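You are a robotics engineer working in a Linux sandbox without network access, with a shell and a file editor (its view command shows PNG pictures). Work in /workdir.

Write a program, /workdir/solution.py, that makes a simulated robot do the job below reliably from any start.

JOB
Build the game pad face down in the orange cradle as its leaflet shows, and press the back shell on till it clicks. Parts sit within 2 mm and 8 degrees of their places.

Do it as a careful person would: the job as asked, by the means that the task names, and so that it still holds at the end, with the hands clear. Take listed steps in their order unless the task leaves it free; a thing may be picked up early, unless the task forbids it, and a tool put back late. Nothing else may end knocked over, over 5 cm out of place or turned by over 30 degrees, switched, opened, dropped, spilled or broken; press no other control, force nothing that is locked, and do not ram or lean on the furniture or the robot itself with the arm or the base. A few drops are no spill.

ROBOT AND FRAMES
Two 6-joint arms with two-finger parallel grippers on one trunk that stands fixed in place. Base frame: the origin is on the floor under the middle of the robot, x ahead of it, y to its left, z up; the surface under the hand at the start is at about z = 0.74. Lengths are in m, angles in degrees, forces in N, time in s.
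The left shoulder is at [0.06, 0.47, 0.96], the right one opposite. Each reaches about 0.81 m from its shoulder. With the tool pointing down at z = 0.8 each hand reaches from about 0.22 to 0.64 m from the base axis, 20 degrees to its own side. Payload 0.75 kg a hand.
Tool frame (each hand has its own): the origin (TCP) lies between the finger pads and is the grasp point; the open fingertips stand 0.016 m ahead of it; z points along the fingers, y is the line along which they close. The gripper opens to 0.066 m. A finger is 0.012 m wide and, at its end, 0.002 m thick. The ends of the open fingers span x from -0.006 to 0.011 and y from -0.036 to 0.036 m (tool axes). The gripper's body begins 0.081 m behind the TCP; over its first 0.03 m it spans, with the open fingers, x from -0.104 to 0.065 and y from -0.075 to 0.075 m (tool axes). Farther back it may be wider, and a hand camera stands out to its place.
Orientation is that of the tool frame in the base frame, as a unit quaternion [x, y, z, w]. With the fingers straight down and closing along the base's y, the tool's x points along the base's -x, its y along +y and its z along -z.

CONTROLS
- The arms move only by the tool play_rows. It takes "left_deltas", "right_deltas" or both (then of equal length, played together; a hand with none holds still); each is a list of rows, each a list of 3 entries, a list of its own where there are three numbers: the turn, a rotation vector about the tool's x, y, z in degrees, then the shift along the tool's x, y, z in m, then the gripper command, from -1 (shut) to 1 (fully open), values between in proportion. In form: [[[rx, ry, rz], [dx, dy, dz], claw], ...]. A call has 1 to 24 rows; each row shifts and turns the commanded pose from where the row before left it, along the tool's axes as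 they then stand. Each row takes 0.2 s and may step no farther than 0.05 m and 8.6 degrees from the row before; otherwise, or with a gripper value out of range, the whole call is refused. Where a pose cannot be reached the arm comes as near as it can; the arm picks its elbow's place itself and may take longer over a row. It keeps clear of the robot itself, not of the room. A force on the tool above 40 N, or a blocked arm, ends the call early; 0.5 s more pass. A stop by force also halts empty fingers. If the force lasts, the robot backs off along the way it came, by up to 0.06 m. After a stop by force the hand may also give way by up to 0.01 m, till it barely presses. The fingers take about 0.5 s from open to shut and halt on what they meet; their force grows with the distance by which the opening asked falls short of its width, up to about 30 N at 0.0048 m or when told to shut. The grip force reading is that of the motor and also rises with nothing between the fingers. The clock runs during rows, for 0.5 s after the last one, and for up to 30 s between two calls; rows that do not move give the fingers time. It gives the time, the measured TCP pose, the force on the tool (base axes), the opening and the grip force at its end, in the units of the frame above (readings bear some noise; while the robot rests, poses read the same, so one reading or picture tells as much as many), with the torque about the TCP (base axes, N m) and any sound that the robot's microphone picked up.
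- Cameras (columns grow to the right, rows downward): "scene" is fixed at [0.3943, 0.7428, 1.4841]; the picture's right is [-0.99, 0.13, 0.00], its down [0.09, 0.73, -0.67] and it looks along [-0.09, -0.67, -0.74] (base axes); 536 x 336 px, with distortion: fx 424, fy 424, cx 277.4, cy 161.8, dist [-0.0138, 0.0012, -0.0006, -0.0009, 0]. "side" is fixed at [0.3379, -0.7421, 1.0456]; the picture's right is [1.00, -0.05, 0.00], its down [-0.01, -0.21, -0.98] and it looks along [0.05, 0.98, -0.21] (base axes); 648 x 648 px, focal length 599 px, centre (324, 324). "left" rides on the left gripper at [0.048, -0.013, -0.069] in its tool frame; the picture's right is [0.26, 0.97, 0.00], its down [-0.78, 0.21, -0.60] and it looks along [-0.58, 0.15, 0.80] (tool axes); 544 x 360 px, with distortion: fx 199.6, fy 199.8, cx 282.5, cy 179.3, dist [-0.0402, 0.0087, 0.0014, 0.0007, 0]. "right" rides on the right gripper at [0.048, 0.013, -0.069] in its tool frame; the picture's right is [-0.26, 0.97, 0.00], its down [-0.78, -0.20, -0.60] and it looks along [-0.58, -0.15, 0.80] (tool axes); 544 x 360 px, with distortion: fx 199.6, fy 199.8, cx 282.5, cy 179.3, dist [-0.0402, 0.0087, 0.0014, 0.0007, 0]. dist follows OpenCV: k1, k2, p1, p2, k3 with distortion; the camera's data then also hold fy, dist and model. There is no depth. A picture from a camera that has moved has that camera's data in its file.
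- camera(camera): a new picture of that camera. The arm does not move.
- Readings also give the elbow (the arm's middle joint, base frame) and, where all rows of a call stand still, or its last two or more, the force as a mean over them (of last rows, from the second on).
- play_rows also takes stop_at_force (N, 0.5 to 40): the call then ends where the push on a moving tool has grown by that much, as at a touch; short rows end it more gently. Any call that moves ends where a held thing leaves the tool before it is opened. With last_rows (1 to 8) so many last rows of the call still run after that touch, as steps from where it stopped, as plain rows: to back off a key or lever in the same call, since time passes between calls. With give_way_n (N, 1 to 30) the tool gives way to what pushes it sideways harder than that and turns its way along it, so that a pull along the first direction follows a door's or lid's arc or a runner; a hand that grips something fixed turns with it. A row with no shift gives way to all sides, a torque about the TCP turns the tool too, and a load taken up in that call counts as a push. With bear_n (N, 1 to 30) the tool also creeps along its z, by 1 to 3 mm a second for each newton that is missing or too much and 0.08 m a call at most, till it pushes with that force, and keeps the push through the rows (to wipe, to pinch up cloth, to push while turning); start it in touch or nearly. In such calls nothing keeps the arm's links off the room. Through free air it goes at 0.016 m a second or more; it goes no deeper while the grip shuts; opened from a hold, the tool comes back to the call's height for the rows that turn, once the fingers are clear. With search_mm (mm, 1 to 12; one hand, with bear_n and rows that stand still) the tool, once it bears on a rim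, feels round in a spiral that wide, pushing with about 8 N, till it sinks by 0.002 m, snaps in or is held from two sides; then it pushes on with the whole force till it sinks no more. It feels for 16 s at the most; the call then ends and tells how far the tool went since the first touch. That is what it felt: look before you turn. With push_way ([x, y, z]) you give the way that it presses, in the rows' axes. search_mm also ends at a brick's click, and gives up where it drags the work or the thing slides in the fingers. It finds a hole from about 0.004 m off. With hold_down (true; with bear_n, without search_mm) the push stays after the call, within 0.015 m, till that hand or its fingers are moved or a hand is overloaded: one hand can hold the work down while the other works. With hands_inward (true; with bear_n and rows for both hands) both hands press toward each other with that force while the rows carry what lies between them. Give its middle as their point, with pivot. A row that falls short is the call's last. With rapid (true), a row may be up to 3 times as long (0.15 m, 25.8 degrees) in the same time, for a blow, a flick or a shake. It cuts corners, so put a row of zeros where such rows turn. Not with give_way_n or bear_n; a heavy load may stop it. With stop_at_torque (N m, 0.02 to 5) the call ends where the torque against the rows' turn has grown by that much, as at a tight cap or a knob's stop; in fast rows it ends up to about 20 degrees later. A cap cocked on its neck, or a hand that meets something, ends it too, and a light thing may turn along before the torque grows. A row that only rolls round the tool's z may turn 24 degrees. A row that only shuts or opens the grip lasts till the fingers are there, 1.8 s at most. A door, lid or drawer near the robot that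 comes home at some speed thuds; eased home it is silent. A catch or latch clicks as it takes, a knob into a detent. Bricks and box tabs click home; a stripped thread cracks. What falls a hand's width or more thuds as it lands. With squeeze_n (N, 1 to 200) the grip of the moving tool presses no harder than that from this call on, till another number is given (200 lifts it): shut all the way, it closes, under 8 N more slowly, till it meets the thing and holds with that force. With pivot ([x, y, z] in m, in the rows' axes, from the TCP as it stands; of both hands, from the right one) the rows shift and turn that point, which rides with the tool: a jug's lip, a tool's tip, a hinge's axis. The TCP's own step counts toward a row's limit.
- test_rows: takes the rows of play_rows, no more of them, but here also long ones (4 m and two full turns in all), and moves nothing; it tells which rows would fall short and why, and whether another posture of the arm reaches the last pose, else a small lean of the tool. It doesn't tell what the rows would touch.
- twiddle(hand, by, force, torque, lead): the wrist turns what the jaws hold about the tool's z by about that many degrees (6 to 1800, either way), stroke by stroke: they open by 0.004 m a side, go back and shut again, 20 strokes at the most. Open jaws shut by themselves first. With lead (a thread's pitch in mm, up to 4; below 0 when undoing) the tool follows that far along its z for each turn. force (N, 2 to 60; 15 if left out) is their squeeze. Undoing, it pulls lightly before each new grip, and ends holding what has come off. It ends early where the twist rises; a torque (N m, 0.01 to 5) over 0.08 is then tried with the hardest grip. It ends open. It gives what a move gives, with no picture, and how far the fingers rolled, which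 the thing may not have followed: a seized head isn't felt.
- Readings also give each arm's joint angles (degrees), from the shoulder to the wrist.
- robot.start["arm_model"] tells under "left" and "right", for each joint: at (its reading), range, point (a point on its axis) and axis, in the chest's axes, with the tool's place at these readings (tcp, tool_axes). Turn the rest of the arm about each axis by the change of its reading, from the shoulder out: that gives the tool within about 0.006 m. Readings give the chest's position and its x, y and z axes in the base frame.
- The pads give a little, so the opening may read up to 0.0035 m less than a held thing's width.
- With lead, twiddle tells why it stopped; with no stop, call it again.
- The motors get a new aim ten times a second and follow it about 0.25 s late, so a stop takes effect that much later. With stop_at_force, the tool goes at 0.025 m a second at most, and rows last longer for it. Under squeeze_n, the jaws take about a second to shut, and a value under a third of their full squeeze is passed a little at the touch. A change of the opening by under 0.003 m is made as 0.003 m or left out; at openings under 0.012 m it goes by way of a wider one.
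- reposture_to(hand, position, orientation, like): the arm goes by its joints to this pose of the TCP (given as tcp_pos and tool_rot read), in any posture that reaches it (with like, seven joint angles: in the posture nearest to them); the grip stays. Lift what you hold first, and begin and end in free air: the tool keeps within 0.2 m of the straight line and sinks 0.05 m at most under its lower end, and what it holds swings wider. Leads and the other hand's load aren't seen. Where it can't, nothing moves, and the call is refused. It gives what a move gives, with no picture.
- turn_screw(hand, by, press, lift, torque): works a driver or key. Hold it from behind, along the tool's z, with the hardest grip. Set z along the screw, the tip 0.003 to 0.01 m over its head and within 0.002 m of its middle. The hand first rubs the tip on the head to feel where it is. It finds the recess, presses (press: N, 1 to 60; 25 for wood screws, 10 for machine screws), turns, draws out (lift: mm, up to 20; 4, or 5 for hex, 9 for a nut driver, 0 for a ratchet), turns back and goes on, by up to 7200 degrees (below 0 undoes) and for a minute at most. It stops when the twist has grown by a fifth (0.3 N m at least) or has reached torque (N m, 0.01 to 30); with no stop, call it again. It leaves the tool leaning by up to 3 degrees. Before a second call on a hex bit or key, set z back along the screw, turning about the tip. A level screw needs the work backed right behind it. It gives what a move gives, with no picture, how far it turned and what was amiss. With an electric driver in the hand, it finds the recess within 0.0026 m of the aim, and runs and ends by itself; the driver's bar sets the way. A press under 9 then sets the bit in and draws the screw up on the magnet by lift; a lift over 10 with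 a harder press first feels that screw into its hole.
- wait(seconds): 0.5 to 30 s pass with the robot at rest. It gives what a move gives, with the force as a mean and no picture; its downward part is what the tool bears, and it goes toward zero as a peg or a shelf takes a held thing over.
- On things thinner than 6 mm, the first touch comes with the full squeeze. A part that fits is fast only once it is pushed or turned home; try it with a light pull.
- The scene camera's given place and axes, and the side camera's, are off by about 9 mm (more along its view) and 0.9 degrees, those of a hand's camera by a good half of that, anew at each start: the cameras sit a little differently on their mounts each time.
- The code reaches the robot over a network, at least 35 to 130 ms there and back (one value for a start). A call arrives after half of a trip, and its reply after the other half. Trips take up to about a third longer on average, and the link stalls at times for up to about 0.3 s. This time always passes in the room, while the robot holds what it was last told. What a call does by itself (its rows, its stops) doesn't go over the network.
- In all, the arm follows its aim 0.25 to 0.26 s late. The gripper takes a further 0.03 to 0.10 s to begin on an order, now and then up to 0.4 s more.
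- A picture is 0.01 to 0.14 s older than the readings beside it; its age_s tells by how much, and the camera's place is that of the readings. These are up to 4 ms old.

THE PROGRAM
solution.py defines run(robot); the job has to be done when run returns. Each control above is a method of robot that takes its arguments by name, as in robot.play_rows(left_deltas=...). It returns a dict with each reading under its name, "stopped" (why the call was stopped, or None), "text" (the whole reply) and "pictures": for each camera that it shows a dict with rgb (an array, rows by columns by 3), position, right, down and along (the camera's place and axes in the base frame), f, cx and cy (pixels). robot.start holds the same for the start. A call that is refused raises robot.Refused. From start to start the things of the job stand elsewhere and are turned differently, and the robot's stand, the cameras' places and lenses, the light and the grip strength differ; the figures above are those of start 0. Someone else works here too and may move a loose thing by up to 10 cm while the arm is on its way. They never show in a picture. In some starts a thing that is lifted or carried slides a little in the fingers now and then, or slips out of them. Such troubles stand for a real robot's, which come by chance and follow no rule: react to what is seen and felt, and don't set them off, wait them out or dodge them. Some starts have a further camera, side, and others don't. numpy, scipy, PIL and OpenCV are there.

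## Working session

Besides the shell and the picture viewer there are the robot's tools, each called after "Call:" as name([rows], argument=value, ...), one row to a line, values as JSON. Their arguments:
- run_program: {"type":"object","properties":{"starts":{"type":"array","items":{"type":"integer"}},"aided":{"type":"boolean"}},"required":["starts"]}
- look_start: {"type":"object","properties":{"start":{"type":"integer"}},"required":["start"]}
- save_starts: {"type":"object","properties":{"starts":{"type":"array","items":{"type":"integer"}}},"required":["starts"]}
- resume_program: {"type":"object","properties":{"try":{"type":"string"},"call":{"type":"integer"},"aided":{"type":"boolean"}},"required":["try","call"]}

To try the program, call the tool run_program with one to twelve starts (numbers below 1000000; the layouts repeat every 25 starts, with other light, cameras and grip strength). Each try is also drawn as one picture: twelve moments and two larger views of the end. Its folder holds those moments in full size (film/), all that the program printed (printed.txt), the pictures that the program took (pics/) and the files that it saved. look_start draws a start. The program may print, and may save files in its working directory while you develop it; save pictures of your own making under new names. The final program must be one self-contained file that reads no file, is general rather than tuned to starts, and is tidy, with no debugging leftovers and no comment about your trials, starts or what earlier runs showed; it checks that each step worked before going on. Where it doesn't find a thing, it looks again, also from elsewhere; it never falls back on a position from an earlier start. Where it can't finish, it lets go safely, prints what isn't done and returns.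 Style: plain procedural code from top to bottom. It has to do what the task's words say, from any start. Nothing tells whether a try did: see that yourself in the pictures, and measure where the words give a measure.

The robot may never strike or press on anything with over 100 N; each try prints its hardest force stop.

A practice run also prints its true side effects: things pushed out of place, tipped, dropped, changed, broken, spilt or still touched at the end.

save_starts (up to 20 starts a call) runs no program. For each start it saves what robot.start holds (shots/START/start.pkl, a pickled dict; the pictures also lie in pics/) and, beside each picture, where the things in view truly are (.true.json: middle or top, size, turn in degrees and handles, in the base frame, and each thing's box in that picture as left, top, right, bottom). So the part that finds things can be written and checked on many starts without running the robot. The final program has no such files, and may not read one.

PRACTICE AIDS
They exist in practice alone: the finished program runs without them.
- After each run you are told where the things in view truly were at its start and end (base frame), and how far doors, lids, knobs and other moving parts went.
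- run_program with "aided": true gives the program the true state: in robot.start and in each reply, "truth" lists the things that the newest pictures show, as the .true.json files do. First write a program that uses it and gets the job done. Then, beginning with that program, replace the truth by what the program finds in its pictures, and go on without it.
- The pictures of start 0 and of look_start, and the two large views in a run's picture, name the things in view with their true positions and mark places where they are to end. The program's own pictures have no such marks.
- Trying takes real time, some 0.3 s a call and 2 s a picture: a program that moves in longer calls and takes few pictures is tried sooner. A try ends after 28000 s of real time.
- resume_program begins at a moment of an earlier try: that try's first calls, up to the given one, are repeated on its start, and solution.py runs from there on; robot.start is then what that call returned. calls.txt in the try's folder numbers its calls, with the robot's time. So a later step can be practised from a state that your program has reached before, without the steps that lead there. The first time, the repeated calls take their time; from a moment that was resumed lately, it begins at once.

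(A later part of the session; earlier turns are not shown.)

```bash
cd /workdir && cat src/i_job.py
```

```text
# ---------------------------------------------------------------- looking round

# Where a hand looks from: x, y toward its own side, z, and how far the tool leans back.
FIRST_ROUND = ((0.33, 0.15, 1.0, 15), (0.40, 0.2, 1.0, 12), (0.46, 0.15, 1.0, 2))
CLOSER_ROUND = ((0.52, 0.3, 0.94, -8), (0.40, 0.32, 0.93, 8), (0.28, 0.3, 0.93, 12), (0.27, 0.08, 0.92, 8),
                (0.35, 0.08, 0.92, 5), (0.42, 0.1, 0.92, 0), (0.5, 0.12, 0.92, -12))


def survey_pose(arm, x, y, z, lean):
    side = np.sign(SHOULDER[arm.hand][1])
    return shift(x, y * side, z) @ rot("y", lean) @ rot("z", -15 * side) @ DOWN


def survey_from(job, arm, spot):
    arm.claw = 1.0
    travel(job, arm, survey_pose(arm, *spot))
    view = look(job, arm)
    for part in sorted(job.parts, key=lambda part: (part.pose is None, -part.size.prod())):
        if part.pose is None:
            discover(job, view, part)
        elif not part.done:
            track(job, view, part)
    note_mat(job, view)


def look_at(job, arm, part):
    """A picture of a loose part. One that was upset may lie in the assembly, so that is followed as well."""
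    view = look(job, arm)
    if part.upset:
        track(job, view, base_of(job, part))
    return view


def seek_at(job, arm, part, spot, turn, distance):
    """Look for a part at and round a spot on the table."""
    waist, arm.claw = joints_for(arm.hand, spot @ DOWN)[0], 1.0
    like = shift(*spot[:2, 3], 0.88) @ rot("z", waist) @ rot("y", -12) @ rot("z", turn) @ DOWN
    travel(job, arm, side_view(job, arm, spot[:3, 3] + 0.015 * UP, like, distance))
    view = look_at(job, arm, part)
    if not discover(job, view, part):
        recognise(job, view, part, spot, 0.025)
        part.sure = False


def search(job, part):
    """Look for a part where it was last seen, then over the whole table, then closely at patches of its colour."""
    arms = sorted(job.arms, key=lambda arm: arm.parked)
    for turn, distance in ((0, 0.19), (70, 0.14), (-70, 0.14)):
        if part.pose is None and part.missed and not often_missed(part, part.missed[-1]):
            seek_at(job, arms[0], part, part.missed[-1], turn, distance)
    for spots, arm in product((FIRST_ROUND, CLOSER_ROUND), arms):
        for spot in spots:
            if part.pose is None:
                survey_from(job, arm, spot)
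    hints = part.hints
    while part.pose is None and hints:
        spot = max(hints, key=lambda hint: sum(apart(hint, other) < 0.025 for other in hints))
        hints = [hint for hint in hints if apart(hint, spot) > 0.025]
        for turn in (0, 70):
            if part.pose is None:
                seek_at(job, job.arms[int(spot[1, 3] < 0)], part, spot, turn, 0.14)
    return part.pose is not None


def find(job, part):
    """Search for a part. If that is in vain, start afresh and allow that it was knocked over."""
    if search(job, part):
        return True
    part.touched, part.upset, part.missed, part.hints = True, True, part.missed[-1:], []
    return search(job, part)


def side_view(job, arm, middle, like, nearest=0.14):
    """A tool pose, turned about like this one, from which the camera sees a point closely and aslant."""
    maps, points = obstacles(job, None), hand_points(WIDEST)
    fingers = apply(arm.eye, points)
    fingers /= np.linalg.norm(fingers, axis=1, keepdims=True)
    choices = []
    for bearing, distance, tip in product(range(0, 360, 20), nearest + np.array([0, 0.02, 0.04]), (0, -15, 15, -30, 30)):
        axes, way = like @ rot("y", tip), (rot("z", bearing) @ rot("y", 42))[:3, 2]
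        pose = make_pose((axes @ inverse(arm.eye))[:3, :3], middle + distance * way) @ arm.eye
        ray = apply(arm.eye @ inverse(pose), middle) / distance
        if abs(ray[0]) < ray[2] and -0.6 < ray[1] / ray[2] < 0.35 and np.max(fingers @ ray) < np.cos(np.radians(14)):
            behind = job.bare[cells(middle - np.outer(np.arange(5, 45) * MM, way))]
            choices.append((strain(arm, shift(0, 0, -0.022) @ pose, points, maps) + 25 * distance + abs(tip) / 50
                            + norm(ray[:2]) - 2 * behind.mean() + bad_luck(job, pose), pose))
    cost, pose = min(choices, key=lambda choice: choice[0], default=(np.inf, None))
    return pose if cost < np.inf else like


def inspect(job, arm, part):
    """Look closely at a loose part. If it isn't where it was, seek it in the rest of the picture."""
    view, spot = look_at(job, arm, part), spot_under(part)
    if not (part.sure and track(job, view, part, min(share_for(part), 0.62)) or recognise(job, view, part, spot)):
        part.sure = part.upset and not part.sure and track(job, view, part, share_for(part))
        if not part.sure:
            note("MOVED", part.name, truth_of(part))  #dev
            job.failed.append(where(arm))
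            lose(job, part)
            discover(job, view, part)
    note_stumps(job, view)
    return part.pose is not None


# ---------------------------------------------------------------- picking up

def hover_over(job, part):
    """Bring a hand over a part, with the part in plain view there. Gives the plan for taking it, or None."""
    arm, job.stumps[:] = None, False
    for _ in range(6):
        plan = make_plan(job, part)
        if plan is None:
            return None
        hover = where(part) @ plan.grasp @ shift(0, 0, -0.04)
        if (plan.arm is arm and part.sure and angle_between(hover, where(arm)) < 12
                and norm(hover[:3, 3] - where(arm)[:3, 3]) < 0.02 and arm.claw == claw_for(plan.width + TAKING_GAPE)):
            return plan
        arm = plan.arm
        if not part.sure and (part.size[0] < 0.1 or part.missed):
            arm.claw = 1.0
            travel(job, arm, side_view(job, arm, middle_of(part), hover))
        else:
            if arm.claw != claw_for(plan.width + TAKING_GAPE):
                set_jaws(job, arm, plan.width + TAKING_GAPE)
            if not travel(job, arm, hover):
                job.failed.append(where(part) @ plan.grasp)
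        if not inspect(job, arm, part):
            return None
    return None


def close_on(job, plan, part):
    """Shut the fingers on a part. False, with the fingers open again, if they don't hold it."""
    arm = plan.arm
    set_jaws(job, arm, 0, part.squeeze)
    note("closed", arm.opening * 1e3, "of", plan.width * 1e3, "force", job.reply[arm.hand + "_gripper_force"], job.reply[arm.hand + "_contact_force"])  #dev
    if not -0.0045 < arm.opening - plan.width < 0.002:
        set_jaws(job, arm, plan.width + TAKING_GAPE)
        return False
    planned = inverse(plan.grasp)
    slip = to_twist(shift(*-FINGERTIP) @ relative(job, arm, part)[0] @ plan.grasp @ shift(*FINGERTIP))
    held = shift(*FINGERTIP) @ from_twist(slip * (1, 1, 0, 1, 0, 1)) @ shift(*-FINGERTIP) @ planned
    suppose(job, part, held, grip_doubt(held, (2, 2, 1.5), (0.7, 0.2, 0.6)), arm)
    return True


def grip_doubt(held, degrees, millimetres):
    """Covariance of a held part's pose, from how it may turn and slide between the fingertips."""
    change = adjoint(inverse(held) @ shift(*FINGERTIP - (0, 0, 0.002)))
    return change @ variance(degrees, millimetres) @ change.T


def pick_up(job, plan, part):
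    """Take hold of a part and lift it a little. False, with the hand drawn back, if that fails."""
    arm, goal = plan.arm, where(part) @ plan.grasp
    top = max(apply(where(part), part.mesh.start)[:, 2].max(), TABLE_Z + STUMP_HEIGHT)
    nudge(job, arm, goal @ shift(0, 0, (top + 0.005 - tip_height(goal)) / goal[2, 2]))
    if track(job, look_at(job, arm, part), part, 0.45):
        goal, place, part.touched = where(part) @ plan.grasp, footprint(job, part), True
        sunk = TABLE_Z + 0.003 - tip_height(goal, arm.opening)
        gauge = make_gauge(shift(*FINGERTIP), (0.8, 1.5, 1.5), (1.0, 0.8, 1.0) if part.kind == "key" else 1.3)
        if settle(job, arm, shift(0, 0, max(sunk, 0)) @ goal, gauge, 5):
            if sunk > 0:
                nudge(job, arm, goal, touching=True)
                note("tips over table", (tip_height(where(arm)) - TABLE_Z) * 1e3, "part", height_over(part, shift(0, 0, TABLE_Z)), tilt_of(where(part)))  #dev
            if close_on(job, plan, part):
                job.free |= place
                part.missed.clear()
                nudge(job, arm, shift(0, 0, 0.012) @ where(arm))
                watch_load(job, arm, part)
                return True
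    note("FAILED PICK")  #dev
    job.failed += [goal, goal @ shift(*2 * FINGERTIP[:2], 0) @ rot("z", 180)]
    nudge(job, arm, goal @ shift(0, 0, -0.03))
    part.sure = False
    return False


# ---------------------------------------------------------------- putting down

def watch_load(job, arm, part):
    """Look at the assembly and at how the held part sits in the fingers."""
    view, base = look(job, arm), base_of(job, part)
    base.sure = track_loosely(job, view, base, arm.slot[-6:], variance(0.7, 2.5))
    loosen(job, part, grip_doubt(part.pose, (0.5, 1, 0.5), (0.15, 0.05, 0.15)))
    track_loosely(job, view, part, part.slot, grip_doubt(part.pose, (2, 6, 2), (2, 0.2, 2)))


def tool_for(part, pose, height=0.0):
    """The tool pose that holds a part so many millimetres over a pose."""
    return shift(0, 0, height * MM) @ pose @ inverse(part.pose)


def easiest_turn(job, arm, part, pose, limit):
    """Of the turns of a held part that look alike at this pose, the one of least strain; None if over the limit."""
    maps, points = obstacles(job, part), hand_points(min(arm.opening + LEAVING_GAPE, WIDEST))
    costs = []
    for turn in alike_turns(part):
        tool = tool_for(part, pose @ turn)
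        cost = strain(arm, tool, points, maps)
        if cost < limit:
            costs.append((cost + bad_luck(job, tool) + 0.002 * norm(joints_for(arm.hand, tool) - arm.q), turn))
    return min(costs, key=lambda entry: entry[0], default=(0, None))[1]


def load_gauge(part, play, height):
    """Gauge for a held part: within play (mm) sideways at its ends, within height (mm), and about level."""
    half = part.size / 2 / MM
    tilts = np.minimum(np.degrees(1.2 / half[1::-1]), 2.5)
    return make_gauge(part.pose, np.r_[tilts, min(np.degrees(1.4 * play / half[0]), 4)], (play, play, height))


def lower(job, arm, part, aim):
    """Lower a held part step by step. True if it has gone into its guides, False if something holds it up."""
    height = min(height_over(part, aim), part.gate + 0.5)
    while True:
        nudge(job, arm, tool_for(part, aim, max(height - 3, part.lowest)), touching=True)
        before, height = height, height_over(part, aim)
        note("   lower", to_twist(inverse(aim) @ where(part)) * _U, job.reply[arm.hand + "_contact_force"])  #dev
        if height < part.let_go + 0.5 or height > before - 1:
            return height < part.inside


def feel_gate(job, part, seat):
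    """The held part has come to rest on its guides: that tells its height better than the pictures do."""
    pose, matrix = relative(job, base_of(job, part), part)
    matrix, miss = pose[2:3, :3] @ matrix[3:], seat[2, 3] + (part.gate - 0.2) * MM - pose[2, 3]
    if miss ** 2 < 9 * (matrix @ job.doubt @ matrix.T).item() + MM ** 2:
        information = np.eye(1) / (0.5 * MM) ** 2
        correct(job, matrix, information, information[0] * miss, 0)


def feed_in(job, arm, part, seat):
    """Line a held part up, lower it, and feel for its guides where it rests on them. True once it is in them."""
    base = base_of(job, part)
    settle(job, arm, tool_for(part, where(base) @ seat, part.gate + 3), load_gauge(part, 1.5 * part.play, 2), 3)
    note("at gate", to_twist(inverse(where(base) @ seat) @ where(part)) * _U, truth_of(part))  #dev
    if lower(job, arm, part, where(base) @ seat):
        return True
    if part.kind == "key" or height_over(part, where(base) @ seat) > part.gate + 0.5:
        feel_gate(job, part, seat)
    aim, outward = where(base) @ seat, rot("z", arm.q[0])[:3, 0] * MM
    level = height_over(part, aim)
    for offset in (-0.7, -1.8, -0.5, 0.7, 1.9):
        rub(job, arm, tool_for(part, shift(*offset * outward) @ aim, level))
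        note("   rub", to_twist(inverse(aim) @ where(part)) * _U, job.reply[arm.hand + "_contact_force"])  #dev
        if height_over(part, aim) < level - 0.8:
            if lower(job, arm, part, aim):
                return True
            level = height_over(part, aim)
    return False


def height_over(part, pose):
    return float(where(part)[2, 3] - pose[2, 3]) / MM


def let_go(job, arm, part, parent):
    """Open the fingers a little and draw the hand back. What stays caught on them is set back and freed."""
    attach(job, part, parent)
    low, opening = where(arm), arm.opening + LEAVING_GAPE + 0.5 * MM if arm.opening < 0.05 else WIDEST
    for _ in range(3):
        set_jaws(job, arm, opening)
        if job.reply[arm.hand + "_gripper_force"] > 3.5:
            note("STILL SQUEEZING")  #dev
            set_jaws(job, arm, opening + 0.003)
        nudge(job, arm, shift(0, 0, 0.015) @ where(arm) @ shift(0, 0, -0.015))
        set_jaws(job, arm, WIDEST)
        if arm.opening > 0.05:
            return
        note("WEDGED", arm.opening)  #dev
        opening = arm.opening - 0.004
        nudge(job, arm, shift(0, 0, 0.003) @ low, touching=True)


def put_down(job, plan, part):
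    """Set a held part down: at the planned spot, or at a free one near by, or else where it came from."""
    arm, spot = plan.arm, plan.start
    spots = sorted(free_spots(job, part, [yaw_of(where(part))]), key=lambda free: apart(free, where(part)))
    for choice in ([] if plan.spot is None else [plan.spot]) + spots[:200:10]:
        turn = easiest_turn(job, arm, part, choice, 25 if choice is plan.spot else 8)
        if turn is not None:
            spot = choice @ turn
            break
    travel(job, arm, tool_for(part, spot, 12))
    watch_load(job, arm, part)
    nudge(job, arm, tool_for(part, spot, -1), touching=True)
    note("put down at", height_over(part, spot), truth_of(part))  #dev
    let_go(job, arm, part, None)
    part.sure = False


def put_in(job, plan, part):
    """Bring a held part into its seat and let go of it there. False, still holding it, if it won't go in."""
    arm, base = plan.arm, base_of(job, part)

    def seating_turn():
        return easiest_turn(job, arm, part, shift(0, 0, part.let_go * MM) @ where(base) @ part.seat, plan.strain + 8)

    turn = seating_turn()
    if turn is None:
        return False
    seat = part.seat @ turn
    if part.size[0] > 0.1:
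        aside = where(base)[:3, 1] * -0.045 * np.sign(where(base)[0, 1])
        travel(job, arm, shift(*aside) @ tool_for(part, where(base) @ seat, part.gate + 30))
        watch_load(job, arm, part)
        nudge(job, arm, tool_for(part, where(base) @ seat, part.gate + 20))
    else:
        travel(job, arm, tool_for(part, where(base) @ seat, part.gate + 22))
        watch_load(job, arm, part)
    for twist in (0, 1, -1, 0):
        twisted = seat @ rot("z", twist * np.degrees(2.4 * part.play * MM / max(part.size[0], 0.03)))
        nudge(job, arm, tool_for(part, where(base) @ twisted, part.gate + 7))
        watch_load(job, arm, part)
        if angle_between(part.pose, inverse(plan.grasp)) > 6 and seating_turn() is None:
            break
        entered = feed_in(job, arm, part, twisted)
        if base is job.shell:
            loosen(job, base, variance((0, 0, 0.3), (0.5, 0.5, 0)))
        if entered:
            let_go(job, arm, part, base)
            return True
        nudge(job, arm, shift(0, 0, 0.005) @ where(arm), touching=True)
        loosen(job, part, grip_doubt(part.pose, (0.5, 3, 0.5), (0.3, 0.05, 0.3)))
    job.failed.append(where(base) @ seat @ plan.grasp)
    return False


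def shows_hole(view, part):
    """Whether a picture is as dark as an empty hole where a key's top should be."""
    return (part.kind == "key"
            and colour_at(view, part, circle(5), part.size[2] / MM).sum() < 0.33 * sum(PAINT[part.paint]))


def check_seat(job, arm, part):
    """Look from the side at a part that was let go at its seat. It is done if it is seen lying in it."""
    base, seat, hand, part.done = base_of(job, part), part.seat, where(arm), False
    for turn in (0, -60 * np.sign(arm.q[5])):
        top = apply(where(base) @ seat, part.size * UP)
        travel(job, arm, side_view(job, arm, top, hand @ rot("z", turn), 0.2 if part.kind == "lid" else 0.14))
        view = look(job, arm)
        for height in (0, part.gate / 2, part.gate):
            suppose(job, part, shift(0, 0, height * MM) @ seat, variance((2, 2, 2), (0.5, 0.5, 1.5)), base)
            if height == 0:
                base.sure = track(job, view, job.cradle if part.kind == "lid" else base)
            part.sure = not shows_hole(view, part) and track(job, view, part)
            if part.sure:
                miss = to_twist(inverse(seat) @ part.pose)
                part.done = norm(miss[3:]) < 0.0016 and norm(miss[:2] * part.size[1::-1]) < 0.003
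                note("RESULT", part.name, part.done, miss * _U, truth_of(part))  #dev
                break
        if part.done:
            return True
    if not part.sure:
        note("RESULT", part.name, "unseen", truth_of(part))  #dev
        lose(job, part)
    return False


def touch_top(job, arm, part, x=0.0):
    """Set the shut fingers down on a part that lies in the assembly."""
    maps, points, top = obstacles(job, part), hand_points(0), apply(where(part), (x, 0, part.size[2]))
    poses = [make_pose((rot("z", arm.q[0]) @ rot("y", -lean) @ rot("z", turn) @ DOWN)[:3, :3], top) @ shift(*-FINGERTIP)
             for lean in range(0, 40, 5) for turn in (0, 90, -90)]
    pose = min(poses, key=lambda pose: strain(arm, pose, points, maps) + (tilt_of(DOWN @ pose) / 25) ** 2)
    arm.claw = -1.0
    travel(job, arm, shift(0, 0, 0.025) @ pose)
    track(job, look(job, arm), part if part.kind == "lid" else job.shell)
    pose = shift(*apply(where(part), (x, 0, part.size[2])) - top) @ pose
    nudge(job, arm, shift(0, 0, pose[2, 3] + FINGERTIP @ pose[2, :3] - tip_height(pose)) @ pose, touching=True)


def press_home(job, arm, lid):
    """Press on the back shell, harder and harder, until it clicks."""
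    for x in (0, -0.04, 0.04):
        touch_top(job, arm, lid, x)
        way = joint_slopes(arm, arm.q)[3:] @ pressing(arm)
        way /= norm(way)
        for force in (14, 20, 26, 32):
            play(job, arm, [arm.command] * 8, bear_n=float(-force * where(arm)[2, :3] @ way), push_way=way.tolist())
            arm.in_step = False
            note("PRESS", x, force, job.reply[arm.hand + "_contact_force"], apply(inverse(where(lid)) @ where(arm), FINGERTIP) * 1e3)  #dev
            if "snap" in job.reply["text"] or "click" in job.reply["text"]:
                return True
    return False


def read_rings(job, arm):
    """Give each button the hole whose ring has its colour."""
    travel(job, arm, side_view(job, arm, apply(where(job.shell), (-0.045, 0, 0.009)), where(arm)))
    view = look(job, arm)
    track(job, view, job.shell)
    misfit = []
    for hole in BUTTON_HOLES:
        colour = colour_at(view, job.shell, circle(14.8, *hole), 9.1)
        misfit.append({paint: norm(tone(colour) - tone(PAINT[paint])) ** 2 for paint in BUTTON_COLOURS})
    order = min(permutations(BUTTON_COLOURS), key=lambda order: sum(ring[paint] for ring, paint in zip(misfit, order)))
    note("RINGS", order, np.array([list(ring.values()) for ring in misfit]).round(2).tolist())  #dev
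    job.shell.mesh = make_mesh(front_shell_faces(order))
    for part in job.parts:
        if part.name.endswith("button"):
            part.seat[:2, 3] = np.array(BUTTON_HOLES[order.index(part.paint)]) * MM


# ---------------------------------------------------------------- the job

MOST_TRIES = 14


def begin(robot):
    """Set up the two arms, the parts and the filter."""
    arms, parts = [], make_parts()
    for index, hand in enumerate(HANDS):
        reading = read_pose(robot.start, hand)
        arms.append(SimpleNamespace(
            kind="arm", hand=hand, slot=len(ARM_DOUBT) * index + np.arange(len(ARM_DOUBT)),
            errors=np.zeros(len(ARM_DOUBT)), q=joints_for(hand, reading), command=reading, in_step=False,
            parked=False, opening=robot.start[hand + "_gripper_width"], claw=1.0, eye_quality=-1.0,
            lead=LEAD.copy(), lead_doubt=np.diag(LEAD_DOUBT.ravel() ** 2), learnt_at=np.zeros(6)))
        calibrate_camera(arms[-1], robot.start["pictures"][hand])
    for index, part in enumerate(parts):
        part.slot = 2 * len(ARM_DOUBT) + 6 * index + np.arange(6)
    return SimpleNamespace(robot=robot, reply=robot.start, arms=arms, parts=parts, cradle=parts[0],
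                           shell=parts[1], bare=np.zeros(MAP_SIZE, bool), free=np.zeros(MAP_SIZE, bool),
                           stumps=np.zeros(MAP_SIZE, bool), failed=[], riders=[],
                           doubt=np.diag(np.r_[ARM_DOUBT, ARM_DOUBT, np.zeros(6 * len(parts))] ** 2))


def move_part(job, plan, part):
    """Carry out one plan. True if the part was let go at its seat."""
    try:
        if not pick_up(job, plan, part):
            return False
        if plan.spot is None and put_in(job, plan, part):
            return True
        put_down(job, plan, part)
    except Dropped:
        note("LOST", part.name, truth_of(part))  #dev
        let_go(job, plan.arm, part, None)
        if apart(where(part), where(base_of(job, part)) @ part.seat) < 0.004:
            return True
        lose(job, part)
    return False


def review(job, arm, latest):
    """Look over the assembly again. What has left its seat is no longer done."""
    arm.claw = 1.0
    travel(job, arm, side_view(job, arm, middle_of(job.shell), survey_pose(arm, *FIRST_ROUND[-1]), 0.16))
    view, riders = look(job, arm), [part for part in job.parts if part.done and part.parent is job.shell]
    job.shell.sure = track(job, view, job.shell)
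    unseen = [part for part in riders if shows_hole(view, part) or not track(job, view, part)]
    note("REVIEW", job.shell.sure, [part.name for part in unseen if lies_open(job, part)])  #dev
    if job.shell.sure or check_seat(job, arm, job.shell):
        for part in unseen[::-1]:
            if lies_open(job, part):
                check_seat(job, arm, part)
        return
    job.riders = riders + [latest] * (not latest.done and (latest.pose is None or latest.parent is job.shell))
    for part in job.riders:
        part.done = False
        suppose(job, part, None, 0)


def lies_open(job, part):
    return clearance(height_map(job, part), apply(where(part), [part.size * UP])) > -MM


def restore_riders(job):
    """The front shell is back in the cradle: until they are looked at, take the parts it held to be in it."""
    while job.riders:
        part = job.riders.pop()
        part.done = True
        suppose(job, part, part.seat, variance(1, 0.5), job.shell)


def advance(job, part):
    """One try at bringing a part into its seat, or to a spot from which it can get there."""
    plan = hover_over(job, part)
    if plan is None:
        return
    if not (move_part(job, plan, part) and check_seat(job, plan.arm, part)):
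        if plan.spot is None and part.kind in ("key", "pad", "board"):
            review(job, plan.arm, part)
        return
    job.failed.clear()
    if part.kind == "lid":
        part.done = press_home(job, plan.arm, part)
    elif part is job.shell and not job.riders:
        read_rings(job, plan.arm)
    elif part is job.shell or still_to_do(job)[0].kind in ("pad", "board"):
        restore_riders(job)
        review(job, plan.arm, part)


def look_round(job):
    """Get a first view of the table with both hands. False if the cradle can't be found."""
    for arm, spot in product(job.arms[::-1], FIRST_ROUND):
        survey_from(job, arm, spot)
    if not search(job, job.cradle):
        return False
    if yaw_of(job.cradle.pose) > 0:
        job.shell.seat = job.shell.seat @ rot("z", 180)
    return True


def still_to_do(job):
    return [part for part in job.parts if part is not job.cradle and not part.done]


def assemble(job):
    """Fit the parts in the leaflet's order, until all are in or one can't be found or fitted."""
    while still_to_do(job):
        part = still_to_do(job)[0]
        if not part.tries: checkpoint(job, part)  #dev
        part.tries += 1
        if part.tries > MOST_TRIES or not find(job, part):
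            return
        advance(job, part)


def run(robot):
    job = begin(robot)
    if look_round(job):
        assemble(job)
    for arm in job.arms:
        if not arm.parked:
            travel(job, arm, PARK[arm.hand])
    if still_to_do(job):
        print("The game pad is not finished. Not fitted:", ", ".join(part.name for part in still_to_do(job)))
    else:
        print("The game pad is built and its back shell has clicked home.")
```

```bash
cd /workdir && cat src/e_belief.py src/g_moving.py
```

```text
# ---------------------------------------------------------------- where things are: one Kalman filter for all

# An arm's errors: joint offsets and the give of shoulder and elbow (degrees), the place of its base, a fixed twist
# of the tool, and a twist that drifts as the posture changes.
DRIFT = twist_scale(0.25, 0.7)
ARM_DOUBT = np.r_[0.8, 1.0, 1.2, 2.0, 2.0, 2.0, 0.5, 1.0, 3 * MM, 3 * MM, 4 * MM, twist_scale(0.3, 1.0), DRIFT]
TOOL_OFFSET = np.array([0, 0, 0, -1.1, 0, -2.5]) * MM


def tool_pose(arm, q, errors=None):
    """Where the tool truly is when the motors read q."""
    errors = arm.errors if errors is None else errors
    upper, fore = np.sin(np.radians([q[1] + UPPER_ARM_BEND, q[1] + q[2]]))
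    give = np.r_[0, errors[6] * (0.8 * upper + 0.5 * fore), errors[7] * 0.5 * fore, 0, 0, 0]
    return (shift(*errors[8:11]) @ forward(arm.hand, q + errors[:6] + give)
            @ from_twist(TOOL_OFFSET + errors[11:17] + errors[17:]))


def motor_angles(arm, pose):
    """What the motors read when the tool truly is at this pose."""
    q = joints_for(arm.hand, pose)
    for _ in range(4):
        q = joints_for(arm.hand, forward(arm.hand, q) @ inverse(tool_pose(arm, q)) @ pose)
    return q


def arm_moved(job, arm, q):
    keep, slot = np.exp(-(0.6 + norm((q - arm.q) * (1.5, 1.5, 1, 0.7, 0.7, 0.4))) / 60), arm.slot[17:]
    arm.q = q
    arm.errors[17:] *= keep
    job.doubt[slot] *= keep
    job.doubt[:, slot] *= keep
    job.doubt[slot, slot] += (1 - keep ** 2) * DRIFT ** 2


def where(thing):
    """Pose in the base frame of a hand or a part."""
    if thing.kind == "arm":
        return tool_pose(thing, thing.q)
    return thing.pose if thing.parent is None else where(thing.parent) @ thing.pose


def sensitivity(job, thing):
    """How the pose of a hand or a part twists with each state of the filter."""
    matrix = np.zeros((6, len(job.doubt)))
    if thing.kind == "arm":
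        matrix[:, thing.slot] = slopes_of(lambda errors: tool_pose(thing, thing.q, errors), thing.errors)
        return matrix
    matrix[:, thing.slot] = np.eye(6)
    return matrix if thing.parent is None else matrix + adjoint(inverse(thing.pose)) @ sensitivity(job, thing.parent)


def relative(job, frame, part):
    """Pose of a part as seen from a hand, another part or (None) the base, and its sensitivity."""
    if frame is None:
        return where(part), sensitivity(job, part)
    pose = inverse(where(frame)) @ where(part)
    return pose, sensitivity(job, part) - adjoint(inverse(pose)) @ sensitivity(job, frame)


def loosen(job, part, doubt):
    job.doubt[np.ix_(part.slot, part.slot)] += doubt


def attach(job, part, parent):
    """From now on the part rides with this hand or part, or (None) stays on the table."""
    change = np.eye(len(job.doubt))
    part.pose, change[part.slot] = relative(job, parent, part)
    part.parent, job.doubt = parent, change @ job.doubt @ change.T


def suppose(job, part, pose, doubt, parent=None):
    """Drop what was known about a part and start from this pose."""
    part.pose, part.parent = pose, parent
    job.doubt[part.slot] = 0
    job.doubt[:, part.slot] = 0
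    loosen(job, part, doubt)


def correct(job, matrix, information, pull, noise):
    """Take in a measurement of matrix @ state, given by its information and its weighted surprise."""
    shared = job.doubt @ matrix.T
    gain = shared @ np.linalg.inv(information @ (matrix @ shared + noise) + np.eye(len(matrix)))
    job.doubt -= gain @ information @ shared.T
    job.doubt = (job.doubt + job.doubt.T) / 2
    step = gain @ pull
    for arm in job.arms:
        arm.errors = arm.errors + step[arm.slot]
    for part in job.parts:
        if part.pose is not None:
            part.pose = part.pose @ from_twist(step[part.slot])


# ---------------------------------------------------------------- what the hands must keep clear of

STAND_FRONT, STAND_TOP = 0.175, 0.835


def hand_points(opening):
    """Points on the fingers and on the gripper's body, with its camera and room to draw back, in the tool's frame."""
    outline = ((52, -62), (66, -73), (68, -95), (68, -120), (64, -145), (40, -175), (0, -200),
               (-110, -170), (-110, -130), (-110, -88), (-70, -84))
    points = [[(x, y, -73) for x in (-35, 0, 35) for y in np.linspace(-78, 78, 7)],
              [(x, y, z) for x, z in outline for y in (-25, 0, 25)]]
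    for side in (1, -1):
        rings = [at_height(*level) for level in finger_levels(opening, side)]
        rings += [rings[-1] + share * (rings[-2] - rings[-1]) for share in (0.1, 0.2, 0.35, 0.5, 0.75)]
        points += rings + [(ring + np.roll(ring, 1, axis=0))[::2] / 2 for ring in rings]
    return np.vstack(points) * MM


def cells(points):
    return tuple(np.clip(np.rint((points[:, :2] - MAP_CORNER) / MM), 0, MAP_SIZE - 1).astype(int).T)


def height_map(job, without=None):
    """How high the robot's stand and the known parts reach over each square millimetre."""
    heights = np.full(MAP_SIZE, TABLE_Z, np.float32)
    heights[:int((STAND_FRONT - MAP_CORNER[0]) / MM)] = STAND_TOP
    lens = SimpleNamespace(focal=10 / MM, centre=np.array([110, 110]))
    for part in job.parts:
        if part.pose is not None and part is not without:
            row, column = np.clip(np.ravel(cells(where(part)[None, :3, 3])), 110, MAP_SIZE - 110)
            above = shift(*(MAP_CORNER + (row * MM, column * MM)), TABLE_Z + 10) @ rot("z", -90) @ DOWN
            near = render(lens, [(TARGET, part.mesh, inverse(above) @ where(part))], np.zeros(2), (220, 220)).near
            window = heights[row - 110:row + 110, column - 110:column + 110]
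            np.maximum(window, TABLE_Z + 10 - 1 / np.maximum(near, 0.1), out=window)
    return heights


def widened(heights, millimetres):
    return cv2.dilate(heights, np.ones((2 * millimetres + 1,) * 2, np.uint8))


def clearance(heights, points):
    return float(np.min(points[:, 2] - heights[cells(points)]))


# ---------------------------------------------------------------- moving the arms

# A joint stays put until its command leads it by sag + friction. Per joint (degrees): a constant, the sag per
# load, the friction, and the friction per load. These are refined with every move. GIVE: how soft each one is.
LEAD = np.array([[0, 0, 0.22, 0], [0, -1.2, 0.2, 0.5], [0, -1.2, 0.15, 0.4],
                 [0, -8, 0.17, 0], [0, -8, 0.2, 0], [0, 0, 0.27, 0]], float)
LEAD_DOUBT = np.array([[0.05, 0, 0.1, 0], [0.2, 0.3, 0.1, 0.2], [0.2, 0.4, 0.1, 0.2],
                       [0.2, 6, 0.1, 2], [0.2, 6, 0.1, 2], [0.1, 0, 0.1, 0]])
GIVE = np.array([1, 1, 1, 5, 5, 5])
COMMAND_SCATTER = twist_scale(0.17, 0.5)
PARK = {"left": shift(0.3, 0.42, 1.0) @ DOWN, "right": shift(0.3, -0.42, 1.0) @ DOWN}


class Dropped(Exception):
    """The held part has slipped out of the fingers."""


def read_pose(reply, hand):
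    return make_pose(Rotation.from_quat(reply[hand + "_tool_rot"]).as_matrix(), reply[hand + "_tcp_pos"])


def take_readings(job, reply):
    job.reply = reply
    for arm in job.arms:
        arm_moved(job, arm, joints_for(arm.hand, read_pose(reply, arm.hand)))
        arm.opening = reply[arm.hand + "_gripper_width"]


def row_between(start, end, claw):
    step = to_twist(inverse(start) @ end)
    return [np.degrees(step[:3]).round(2).tolist(), step[3:].round(4).tolist(), claw]


def play(job, arm, poses, **options):
    """Take the arm's command through these poses. False if the robot cut the move short."""
    rows = []
    for pose in poses:
        while True:
            step = to_twist(inverse(arm.command) @ pose)
            pieces = np.ceil(max(np.degrees(norm(step[:3])) / 8.5, norm(step[3:]) / 0.049, 1))
            rows.append(row_between(np.eye(4), from_twist(step / pieces), arm.claw))
            arm.command = arm.command @ from_twist(np.r_[np.radians(rows[-1][0]), rows[-1][1]])
            if pieces == 1:
                break
    for first in range(0, len(rows), 24):
        take_readings(job, job.robot.play_rows(**{arm.hand + "_deltas": rows[first:first + 24]}, **options))
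        cut_short = job.reply["stopped"] or "out of reach" in job.reply["text"]
        if cut_short:
            note("STOP", job.reply["stopped"])  #dev
            arm.command, arm.in_step = forward(arm.hand, arm.q + friction(arm, arm.q)[0]), False
            break
    if load_of(job, arm) and (arm.opening < 0.004 or "left the tool" in job.reply["text"]):
        raise Dropped
    return not cut_short


def friction(arm, q):
    """For each joint the lead of the command at which it hangs slack, and the further lead at which it moves."""
    loads = gravity_loads(q)
    return arm.lead[:, 0] + arm.lead[:, 1] * loads, np.maximum(arm.lead[:, 2] + arm.lead[:, 3] * np.abs(loads), 0.05)


def joint_slopes(arm, q):
    return slopes_of(lambda angles: forward(arm.hand, angles), q)


def learn_friction(arm, ways):
    """Refine the arm's leads from where it has come to rest, its joints having last turned these ways (-1 to 1)."""
    loads = gravity_loads(arm.q)
    terms = (np.eye(6)[..., None] * np.c_[np.ones(6), loads, ways, ways * np.abs(loads)]).reshape(6, -1)
    scatter = np.linalg.inv(joint_slopes(arm, arm.q)) * COMMAND_SCATTER
    noise = scatter @ scatter.T + np.diag((0.04 + friction(arm, arm.q)[1] * (1.08 - np.abs(ways))) ** 2)
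    arm.lead_doubt[::4, ::4] += np.eye(6) * (0.01 + 0.01 * min(norm(arm.q - arm.learnt_at), 10)) ** 2
    shared = arm.lead_doubt @ terms.T
    gain = shared @ np.linalg.inv(terms @ shared + noise)
    miss = joints_for(arm.hand, arm.command) - arm.q - terms @ arm.lead.ravel()
    note_lead(arm, ways, miss)  #dev
    arm.lead += (gain @ miss).reshape(6, 4) / max(1, np.abs(miss).max())
    arm.lead_doubt -= gain @ shared.T
    arm.learnt_at = arm.q


def get_in_step(job, arm):
    """In free air, give the arm an absolute command, so that the program knows what it is aiming at."""
    pose = forward(arm.hand, arm.q + friction(arm, arm.q)[0])
    try:
        take_readings(job, job.robot.reposture_to(hand=arm.hand, position=pose[:3, 3].tolist(),
                                                  orientation=Rotation.from_matrix(pose[:3, :3]).as_quat().tolist()))
    except job.robot.Refused:
        return
    arm.command, arm.in_step = pose, True


def claw_for(opening):
    return float(np.clip(opening / 0.033 - 1, -1, 1))


def set_jaws(job, arm, opening, squeeze=200):
    arm.claw = claw_for(opening)
    play(job, arm, [arm.command], squeeze_n=squeeze)


def route(job, arm, goal, margin):
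    """Tool poses, a row apart, that lead to the goal with this margin over everything on the way."""
    load, start = load_of(job, arm), where(arm)
    heights, points = widened(height_map(job, load), 12), hand_points(arm.opening)
    if load:
        points = np.vstack([points, apply(load.pose, np.vstack([load.mesh.start, load.mesh.middle]))])
    angles = np.linspace(joints_for(arm.hand, start), joints_for(arm.hand, goal), 41)
    wrists = np.linspace(apply(start, (0, 0, -HAND_LENGTH)), apply(goal, (0, 0, -HAND_LENGTH)), 41)
    poses = [make_pose(forward(arm.hand, q)[:3, :3], wrist) @ shift(0, 0, HAND_LENGTH) for q, wrist in zip(angles, wrists)]
    places = np.array([pose[:2, 3] for pose in poses])
    needed = np.array([max(0, margin - clearance(heights, apply(pose, points))) for pose in poses])
    lifts = np.max(needed - 0.5 * np.linalg.norm(places - places[:, None], axis=2), axis=1)
    poses = ([shift(0, 0, lift) @ start for lift in np.arange(0, lifts[0], 0.002)]
             + [shift(0, 0, lift) @ pose for lift, pose in zip(lifts, poses)]
             + [shift(0, 0, lift) @ goal for lift in np.arange(0, lifts[-1], 0.002)[::-1]])
    effort = np.cumsum([0] + [max(angle_between(a, b) / 7.5, norm(a[:3, 3] - b[:3, 3]) / 0.035, 1e-6)
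                              for a, b in zip(poses, poses[1:])])
    pace = np.cumsum([0.25, 0.6] + [1] * int(np.ceil(max(effort[-1] - 1.7, 0))) + [0.6, 0.25])
    stops = np.minimum(np.interp(pace / pace[-1] * effort[-1], effort, np.arange(len(poses))), len(poses) - 1.000001)
    return [poses[int(stop)] @ from_twist(stop % 1 * to_twist(inverse(poses[int(stop)]) @ poses[int(stop) + 1]))
            for stop in stops]


def travel(job, arm, goal):
    """Move through free air to a tool pose, after parking the other arm. False if it doesn't get there."""
    for other in job.arms:
        if other is not arm and not other.parked and goal is not PARK[arm.hand]:
            travel(job, other, PARK[other.hand])
    for margin in (0.02, 0.045):
        if not arm.in_step:
            low = clearance(height_map(job, load_of(job, arm)), apply(where(arm), hand_points(arm.opening)))
            if low < 0.04:
                play(job, arm, [shift(0, 0, lift) @ arm.command for lift in (0.01, 0.025, 0.04)])
            get_in_step(job, arm)
        path = np.array([arm.q] + [motor_angles(arm, pose) for pose in route(job, arm, goal, margin)])
        commands = []
        for q, step in zip(path[1:], np.diff(path, axis=0)):
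            slack, band = friction(arm, q)
            commands.append(forward(arm.hand, q + slack + band * np.tanh(step / 0.05)))
        arrived = play(job, arm, commands + commands[-1:])
        arm.parked = arrived and goal is PARK[arm.hand]
        if arrived:
            learn_friction(arm, np.tanh((path[-1] - path[-2]) / 0.3))
            return True
    return False


def make_gauge(frame, degrees, millimetres):
    """Matrix that gives a twist of the tool a length over 1 where this frame in it strays by more than these."""
    return adjoint(inverse(frame)) / twist_scale(degrees, millimetres)[:, None]


def nudge(job, arm, goal, touching=False):
    """One short, straight move. Gives how far (mm) the fingertips have stayed above the goal."""
    wanted = motor_angles(arm, goal)
    slopes, (slack, band), step = joint_slopes(arm, wanted), friction(arm, wanted), wanted - arm.q
    length = max(norm(slopes[3:] @ step) / 0.012, np.degrees(norm(slopes[:3] @ step)) / 4)
    shares = np.sin(np.linspace(0, np.pi / 2, int(1.5 * length) + 2)) if length > 0.25 else [1]
    ways = np.tanh(1.5 * step / np.linalg.norm(np.linalg.inv(slopes) * COMMAND_SCATTER, axis=1))
    play(job, arm, [forward(arm.hand, wanted + slack + ways * band + (share - 1) * step) for share in shares])
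    short = (apply(where(arm), FINGERTIP) - apply(goal, FINGERTIP))[2] / MM
    if arm.in_step and not touching and short < 2:
        learn_friction(arm, ways)
    note("  nudge", step, "miss", (apply(where(arm), FINGERTIP) - apply(goal, FINGERTIP)) * 1e3)  #dev
    return short


def settle(job, arm, goal, gauge, tries):
    """Nudge the tool until it is at the goal, as near as the gauge asks. False if something holds it up."""
    held_up = 0
    for done in range(tries):
        if norm(gauge @ to_twist(inverse(goal) @ where(arm))) < 1 + 0.5 * done / tries:
            break
        held_up = held_up + 1 if nudge(job, arm, goal) > 2.5 else 0
        if held_up == 2 or not arm.in_step:
            return False
    return True


def pressing(arm):
    """The lead of the joints' commands, per metre of depth, with which the soft arm pushes straight down."""
    fall = -where(arm)[2, :3] @ joint_slopes(arm, arm.q)[3:]
    return GIVE * fall / (GIVE * fall @ fall)


def rub(job, arm, goal):
    """Slide toward a tool pose while pressing down lightly and swinging from side to side."""
    press, (slack, band) = 2.5 * MM * pressing(arm), friction(arm, arm.q)
    path = np.linspace(arm.q, motor_angles(arm, goal), 9)
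    path[1::2, 0] += np.degrees(1.7 * MM / norm(goal[:2, 3] - SHOULDER[arm.hand][:2])) * np.array([1, -1, 1, -1])
    ways, commands = np.sign(press), []
    for q, step in zip(path[1:], np.diff(path, axis=0)):
        ways = np.clip(ways + step / 0.01, -1, 1)
        commands.append(forward(arm.hand, q + slack + press + band * ways))
    play(job, arm, commands)
```

```bash
cd /workdir && cat src/h_plan.py; cat tools/build.py; cat tools/ed.py
```

```text
# ---------------------------------------------------------------- choosing a hand and a grasp

LEANS = (0, 10, -10, 19, -19, 27, -27, 34, -34, 40, -40, 46, -46)
TOPPLED_LEANS = LEANS + tuple(range(54, 307, 14))
WIDEST, TAKING_GAPE, LEAVING_GAPE = 0.066, 0.008, 0.0035
RELAY_COST = 3


def tip_height(pose, opening=0.0):
    """Height of the lowest corner of the fingertips."""
    return float(apply(pose, at_height(box(2 * FINGERTIP[0], opening, FINGERTIP[0]), FINGERTIP[2]))[:, 2].min())


def foot_of(part):
    return float(apply(where(part), part.mesh.start)[:, 2].min())


def is_toppled(part):
    return part.kind == "key" and tilt_of(where(part)) > 30


def grasps_of(part):
    """Ways to hold a part: the tool's pose in its frame, the width gripped, and the costs of holding and seating."""
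    grasps, bite = [], DOWN @ shift(*((0, 0, part.bite * MM) - FINGERTIP))
    for (x, y, z, turn, width), lean in product(part.grips, TOPPLED_LEANS if is_toppled(part) else LEANS):
        off_centre = (x / 35) ** 2 + ((y - part.grips[0][1]) / 12) ** 2 * (turn % 180 == 90)
        pose = shift(x * MM, y * MM, z * MM) @ rot("z", turn) @ rot("y", lean) @ bite
        hidden_stem = (part.name == "direction key") * min(max(lean + 10, 0) / 7, 3)
        grasps.append(SimpleNamespace(
            pose=shift(0, 0, max(0, part.floor * MM - tip_height(pose))) @ pose, width=width * MM, cost=off_centre,
            seating_cost=hidden_stem + (wrap(lean) / (29 if part.kind == "key" else 34)) ** 4))
        grasps[-1].label = ((x, y, z, turn, width), lean)  #dev
    if is_toppled(part):
        stem = np.ptp(part.mesh.start[part.mesh.start[:, 2] == 0], axis=0)
        holds = [(shift(0, 0, 0.005), stem[1]), (shift(0, 0, 0.005) @ rot("z", 90), stem[0]),
                 (shift(*part.size * UP / 2) @ rot("x", 90), part.size[2])]
        for (frame, width), lean in product(holds[part.turns > 2:], range(0, 360, 15)):
            grasps.append(SimpleNamespace(pose=frame @ rot("y", lean) @ bite, width=width, cost=2, seating_cost=np.inf))
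            grasps[-1].label = (("rescue", round(width / MM, 1)), lean)  #dev
    return grasps


def obstacles(job, part):
    """Height maps: of what is known, of that with a slope round it, and of a heap on all but the bare mat."""
    stumps = cv2.morphologyEx(np.uint8(job.stumps), cv2.MORPH_OPEN, np.ones((3, 3), np.uint8))
    known = np.maximum(height_map(job, part), np.float32(TABLE_Z + STUMP_HEIGHT * stumps))
    unknown = ~job.bare & (widened(height_map(job), 5) < TABLE_Z + MM)
    depth = cv2.distanceTransform(np.uint8(unknown), cv2.DIST_L2, 3)
    sloped = np.max([widened(known, reach) - 1.2 * MM * (reach - 1) for reach in range(1, 6)], axis=0)
    return widened(known - 2 * MM * (known < TABLE_Z + MM), 1), sloped, widened(TABLE_Z + np.minimum(2 * MM * depth, 0.2), 4)


def strain(arm, pose, points, maps):
    """How near a tool pose comes to the arm's limits and to obstacles; infinite if it can't be taken."""
    q = joints_for(arm.hand, pose)
    room = np.minimum(np.minimum(q, q - arm.errors[:6]) - JOINT_LOW, JOINT_HIGH - q + arm.errors[:6])
    if room.min() < 0:
        return np.inf
    points = apply(pose, points)
    hard, near, heap = (-clearance(heights, points) - 2 * MM for heights in maps)
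    stand = np.hypot(*np.maximum(points[:, ::2] - (STAND_FRONT, STAND_TOP), 0).T).min()
    if hard > 0.01 or stand < 0.004:
        return np.inf
    return float(np.maximum(0, 1 - room / (10, 10, 35, 50, 25, 15)) ** 2 @ (1, 1, 5, 1, 2, 1) + max(0, 5 - stand / 0.003)
                 + (tilt_of(DOWN @ pose) / 40) ** 2 + (hard > 0) * (12 + 3 * hard / MM) + np.clip(near / 0.003 + 0.7, 0, 2.5) + np.clip(heap / 0.01, 0, 3))


def bad_luck(job, pose):
    """A cost for a tool pose that is like those at which a look or a grasp has failed."""
    return sum(3 * np.exp(-(angle_between(pose, failed) / 30) ** 2 - (norm((pose - failed)[:3, 3]) / 0.015) ** 2)
               for failed in job.failed)


def alike_turns(part):
    return [rot("z", turn) for turn in np.arange(part.turns) * 360 / part.turns]


def strains_at(job, part, pose, grasps, gape, maps):
    """Strain of each arm, with each grasp, at each of the part's equivalent turns."""
    turned = [pose @ turn for turn in alike_turns(part)]
    points = {width: hand_points(min(width + gape, WIDEST)) for width in {grasp.width for grasp in grasps}}
    strains = np.array([[[strain(arm, at @ grasp.pose, points[grasp.width], maps) for at in turned] for grasp in grasps]
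                        for arm in job.arms])
    for hand, choice, turn in np.argwhere(strains < np.inf):
        strains[hand, choice, turn] += bad_luck(job, turned[turn] @ grasps[choice].pose)
    return strains


def base_of(job, part):
    return job.cradle if part is job.shell else job.shell


def footprint(job, part):
    """The cells of the map that come free when a part is lifted. Under pads and the board there may be rests."""
    own = (height_map(job) > TABLE_Z + MM) & (height_map(job, part) < TABLE_Z + MM)
    return grow(own, 2 * FREE_MARGIN + 2) & (part.kind in ("shell", "lid", "key")) & (part.parent is None)


def free_spots(job, part, yaws):
    """Poses on the bare mat with room for a part and the fingers round it."""
    others = height_map(job, part) > TABLE_Z + MM
    free = (job.free | footprint(job, part)) & ~grow(others, FREE_MARGIN)
    room = (cv2.distanceTransform(np.uint8(free), cv2.DIST_L2, 3) + FREE_MARGIN) * MM
    spine = np.outer(np.linspace(-0.5, 0.5, 9), (abs(part.size[0] - part.size[1]), 0, 0))
    spots = [shift(x, y, TABLE_Z) @ rot("z", yaw)
             for x, y, yaw in product(np.arange(0.24, 0.58, 0.012), np.arange(-0.3, 0.3, 0.012), yaws)]
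    return [spot for spot in spots if room[cells(apply(spot, spine))].min() > part.size[1] / 2 + 0.013]


def relay_spots(job, part, seat, hands):
    """Some different poses on the mat, in easy reach of these hands, at which to take a new hold of a part."""
    extras = range(0, 360, 60) if is_toppled(part) else (0, 45, -45, 90) if part.turns <= 2 else (0,)
    start, chosen = middle_of(part), []
    for spot in sorted(free_spots(job, part, [yaw_of(seat) + extra for extra in extras]),
                       key=lambda spot: 0.1 * norm(spot[:2, 3] - start[:2])
                       + max(abs(norm(spot[:2, 3] - SHOULDER[hand][:2]) - 0.5) for hand in hands)):
        if len(chosen) < 18 and all(apart(spot, other) > 0.035 or angle_between(spot, other) > 1 for other in chosen):
            chosen.append(spot)
    tilts = [100] * is_toppled(part) + [180] * (tilt_of(where(part)) > 130)
    return chosen + [spot @ laid_down(part, rot("x", tilt)) for spot in chosen[:12] for tilt in tilts]


def make_plan(job, part):
    """The hand and grasp that take a part to its seat or, if no one grasp does that well, to a spot in between."""
    grasps, maps, start = grasps_of(part), obstacles(job, part), where(part)
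    seat = where(base_of(job, part)) @ shift(0, 0, part.let_go * MM) @ part.seat
    taking = strains_at(job, part, start, grasps, TAKING_GAPE, maps)
    for hand, choice, turn in np.argwhere(taking < np.inf):
        arm, pose = job.arms[hand], start @ rot("z", turn * 360 / part.turns) @ grasps[choice].pose
        taking[hand, choice, turn] += 0.3 * arm.parked + 0.5 * np.sqrt(angle_between(where(arm), pose) / 180)
    seating = strains_at(job, part, seat, grasps, LEAVING_GAPE, maps).min(axis=2)
    holding = np.array([grasp.cost for grasp in grasps])
    first, last = taking.min(axis=2) + holding, seating + [grasp.seating_cost for grasp in grasps]
    best, best_spot, easiest = first + last, None, (last + holding).min()
    if best.min() > first.min() + easiest + RELAY_COST + 0.5:
        toppled_cost = RELAY_COST / (25 if foot_of(part) < TABLE_Z + 0.004 else 100)
        for spot in relay_spots(job, part, seat, [HANDS[costs.min(axis=1).argmin()] for costs in (first, last)]):
            between = strains_at(job, part, spot, grasps, TAKING_GAPE, maps).min(axis=2)
            onward = (between + last + holding).min() if tilt_of(spot) < 1 else easiest + toppled_cost * tilt_of(spot)
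            costs = first + between + onward + RELAY_COST
            if costs.min() < best.min():
                best, best_spot = costs, spot
    if best.min() == np.inf:
        return None
    hand, choice = np.unravel_index(best.argmin(), best.shape)
    grasp, turn = grasps[choice], alike_turns(part)[taking[hand, choice].argmin()]
    note("plan", part.name, HANDS[hand], grasp.label[0], "lean", grasp.label[1], "tilt", round(tilt_of(start)), "cost", best.min(), "spot", None if best_spot is None else (best_spot[:2, 3], round(tilt_of(best_spot))), "q", joints_for(HANDS[hand], start @ turn @ grasp.pose).round())  #dev
    return SimpleNamespace(arm=job.arms[hand], grasp=turn @ grasp.pose, width=grasp.width, spot=best_spot, start=start,
                           strain=seating[hand, choice])


import glob,sys,re
def build(final=False,extra=()):
    s="\n\n".join(open(f).read().strip('\n')+"\n" for f in sorted(glob.glob('/workdir/src/*.py'))+list(extra))
    if final: return "".join(l for l in s.splitlines(True) if not l.rstrip().endswith('#dev'))
    return s+open('/workdir/exp/devhooks.py').read()
if __name__=='__main__':
    s=build('final' in sys.argv,[a for a in sys.argv[1:] if a.endswith('.py')])
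    for a in sys.argv[1:]:
        if a.endswith('.pkl'):
            import zlib,base64,pickle,os
            b=open(a,'rb').read();s+=f"import zlib,base64\nRESUME=zlib.decompress(base64.b64decode({base64.b64encode(zlib.compress(b))}))\n"
            t=pickle.loads(b)['reply']['time_s'];L=[l.split() for l in open(os.path.dirname(a)+'/calls.txt') if l[0].isdigit()]
            i=min(range(len(L)),key=lambda i:abs(float(L[i][1])-t)+10*(L[i][3]=='camera'))
            while i+1<len(L) and L[i+1][3]=='camera': i+=1
            print('resume at call',L[i])
    compile(s,'solution.py','exec')
    open('/workdir/solution.py','w').write(s);print(s.count('\n'),'lines')
def sub(path, *pairs):
    path='/workdir/'+path;s=open(path).read()
    for a,b in zip(pairs[::2],pairs[1::2]):
        assert a in s, (path,a)
        s=s.replace(a,b)
    open(path,'w').write(s)
def put(path, name, new):
    "replace the top-level function of that name"
    import re
    path='/workdir/'+path;s=open(path).read();a=s.index('\ndef '+name+'(')+1;m=re.compile(r'\n\n\n(?=\S)').search(s,a);b=m.end() if m else len(s)
    open(path,'w').write(s[:a]+(new.strip('\n')+'\n\n\n' if new else '')+s[b:])
```

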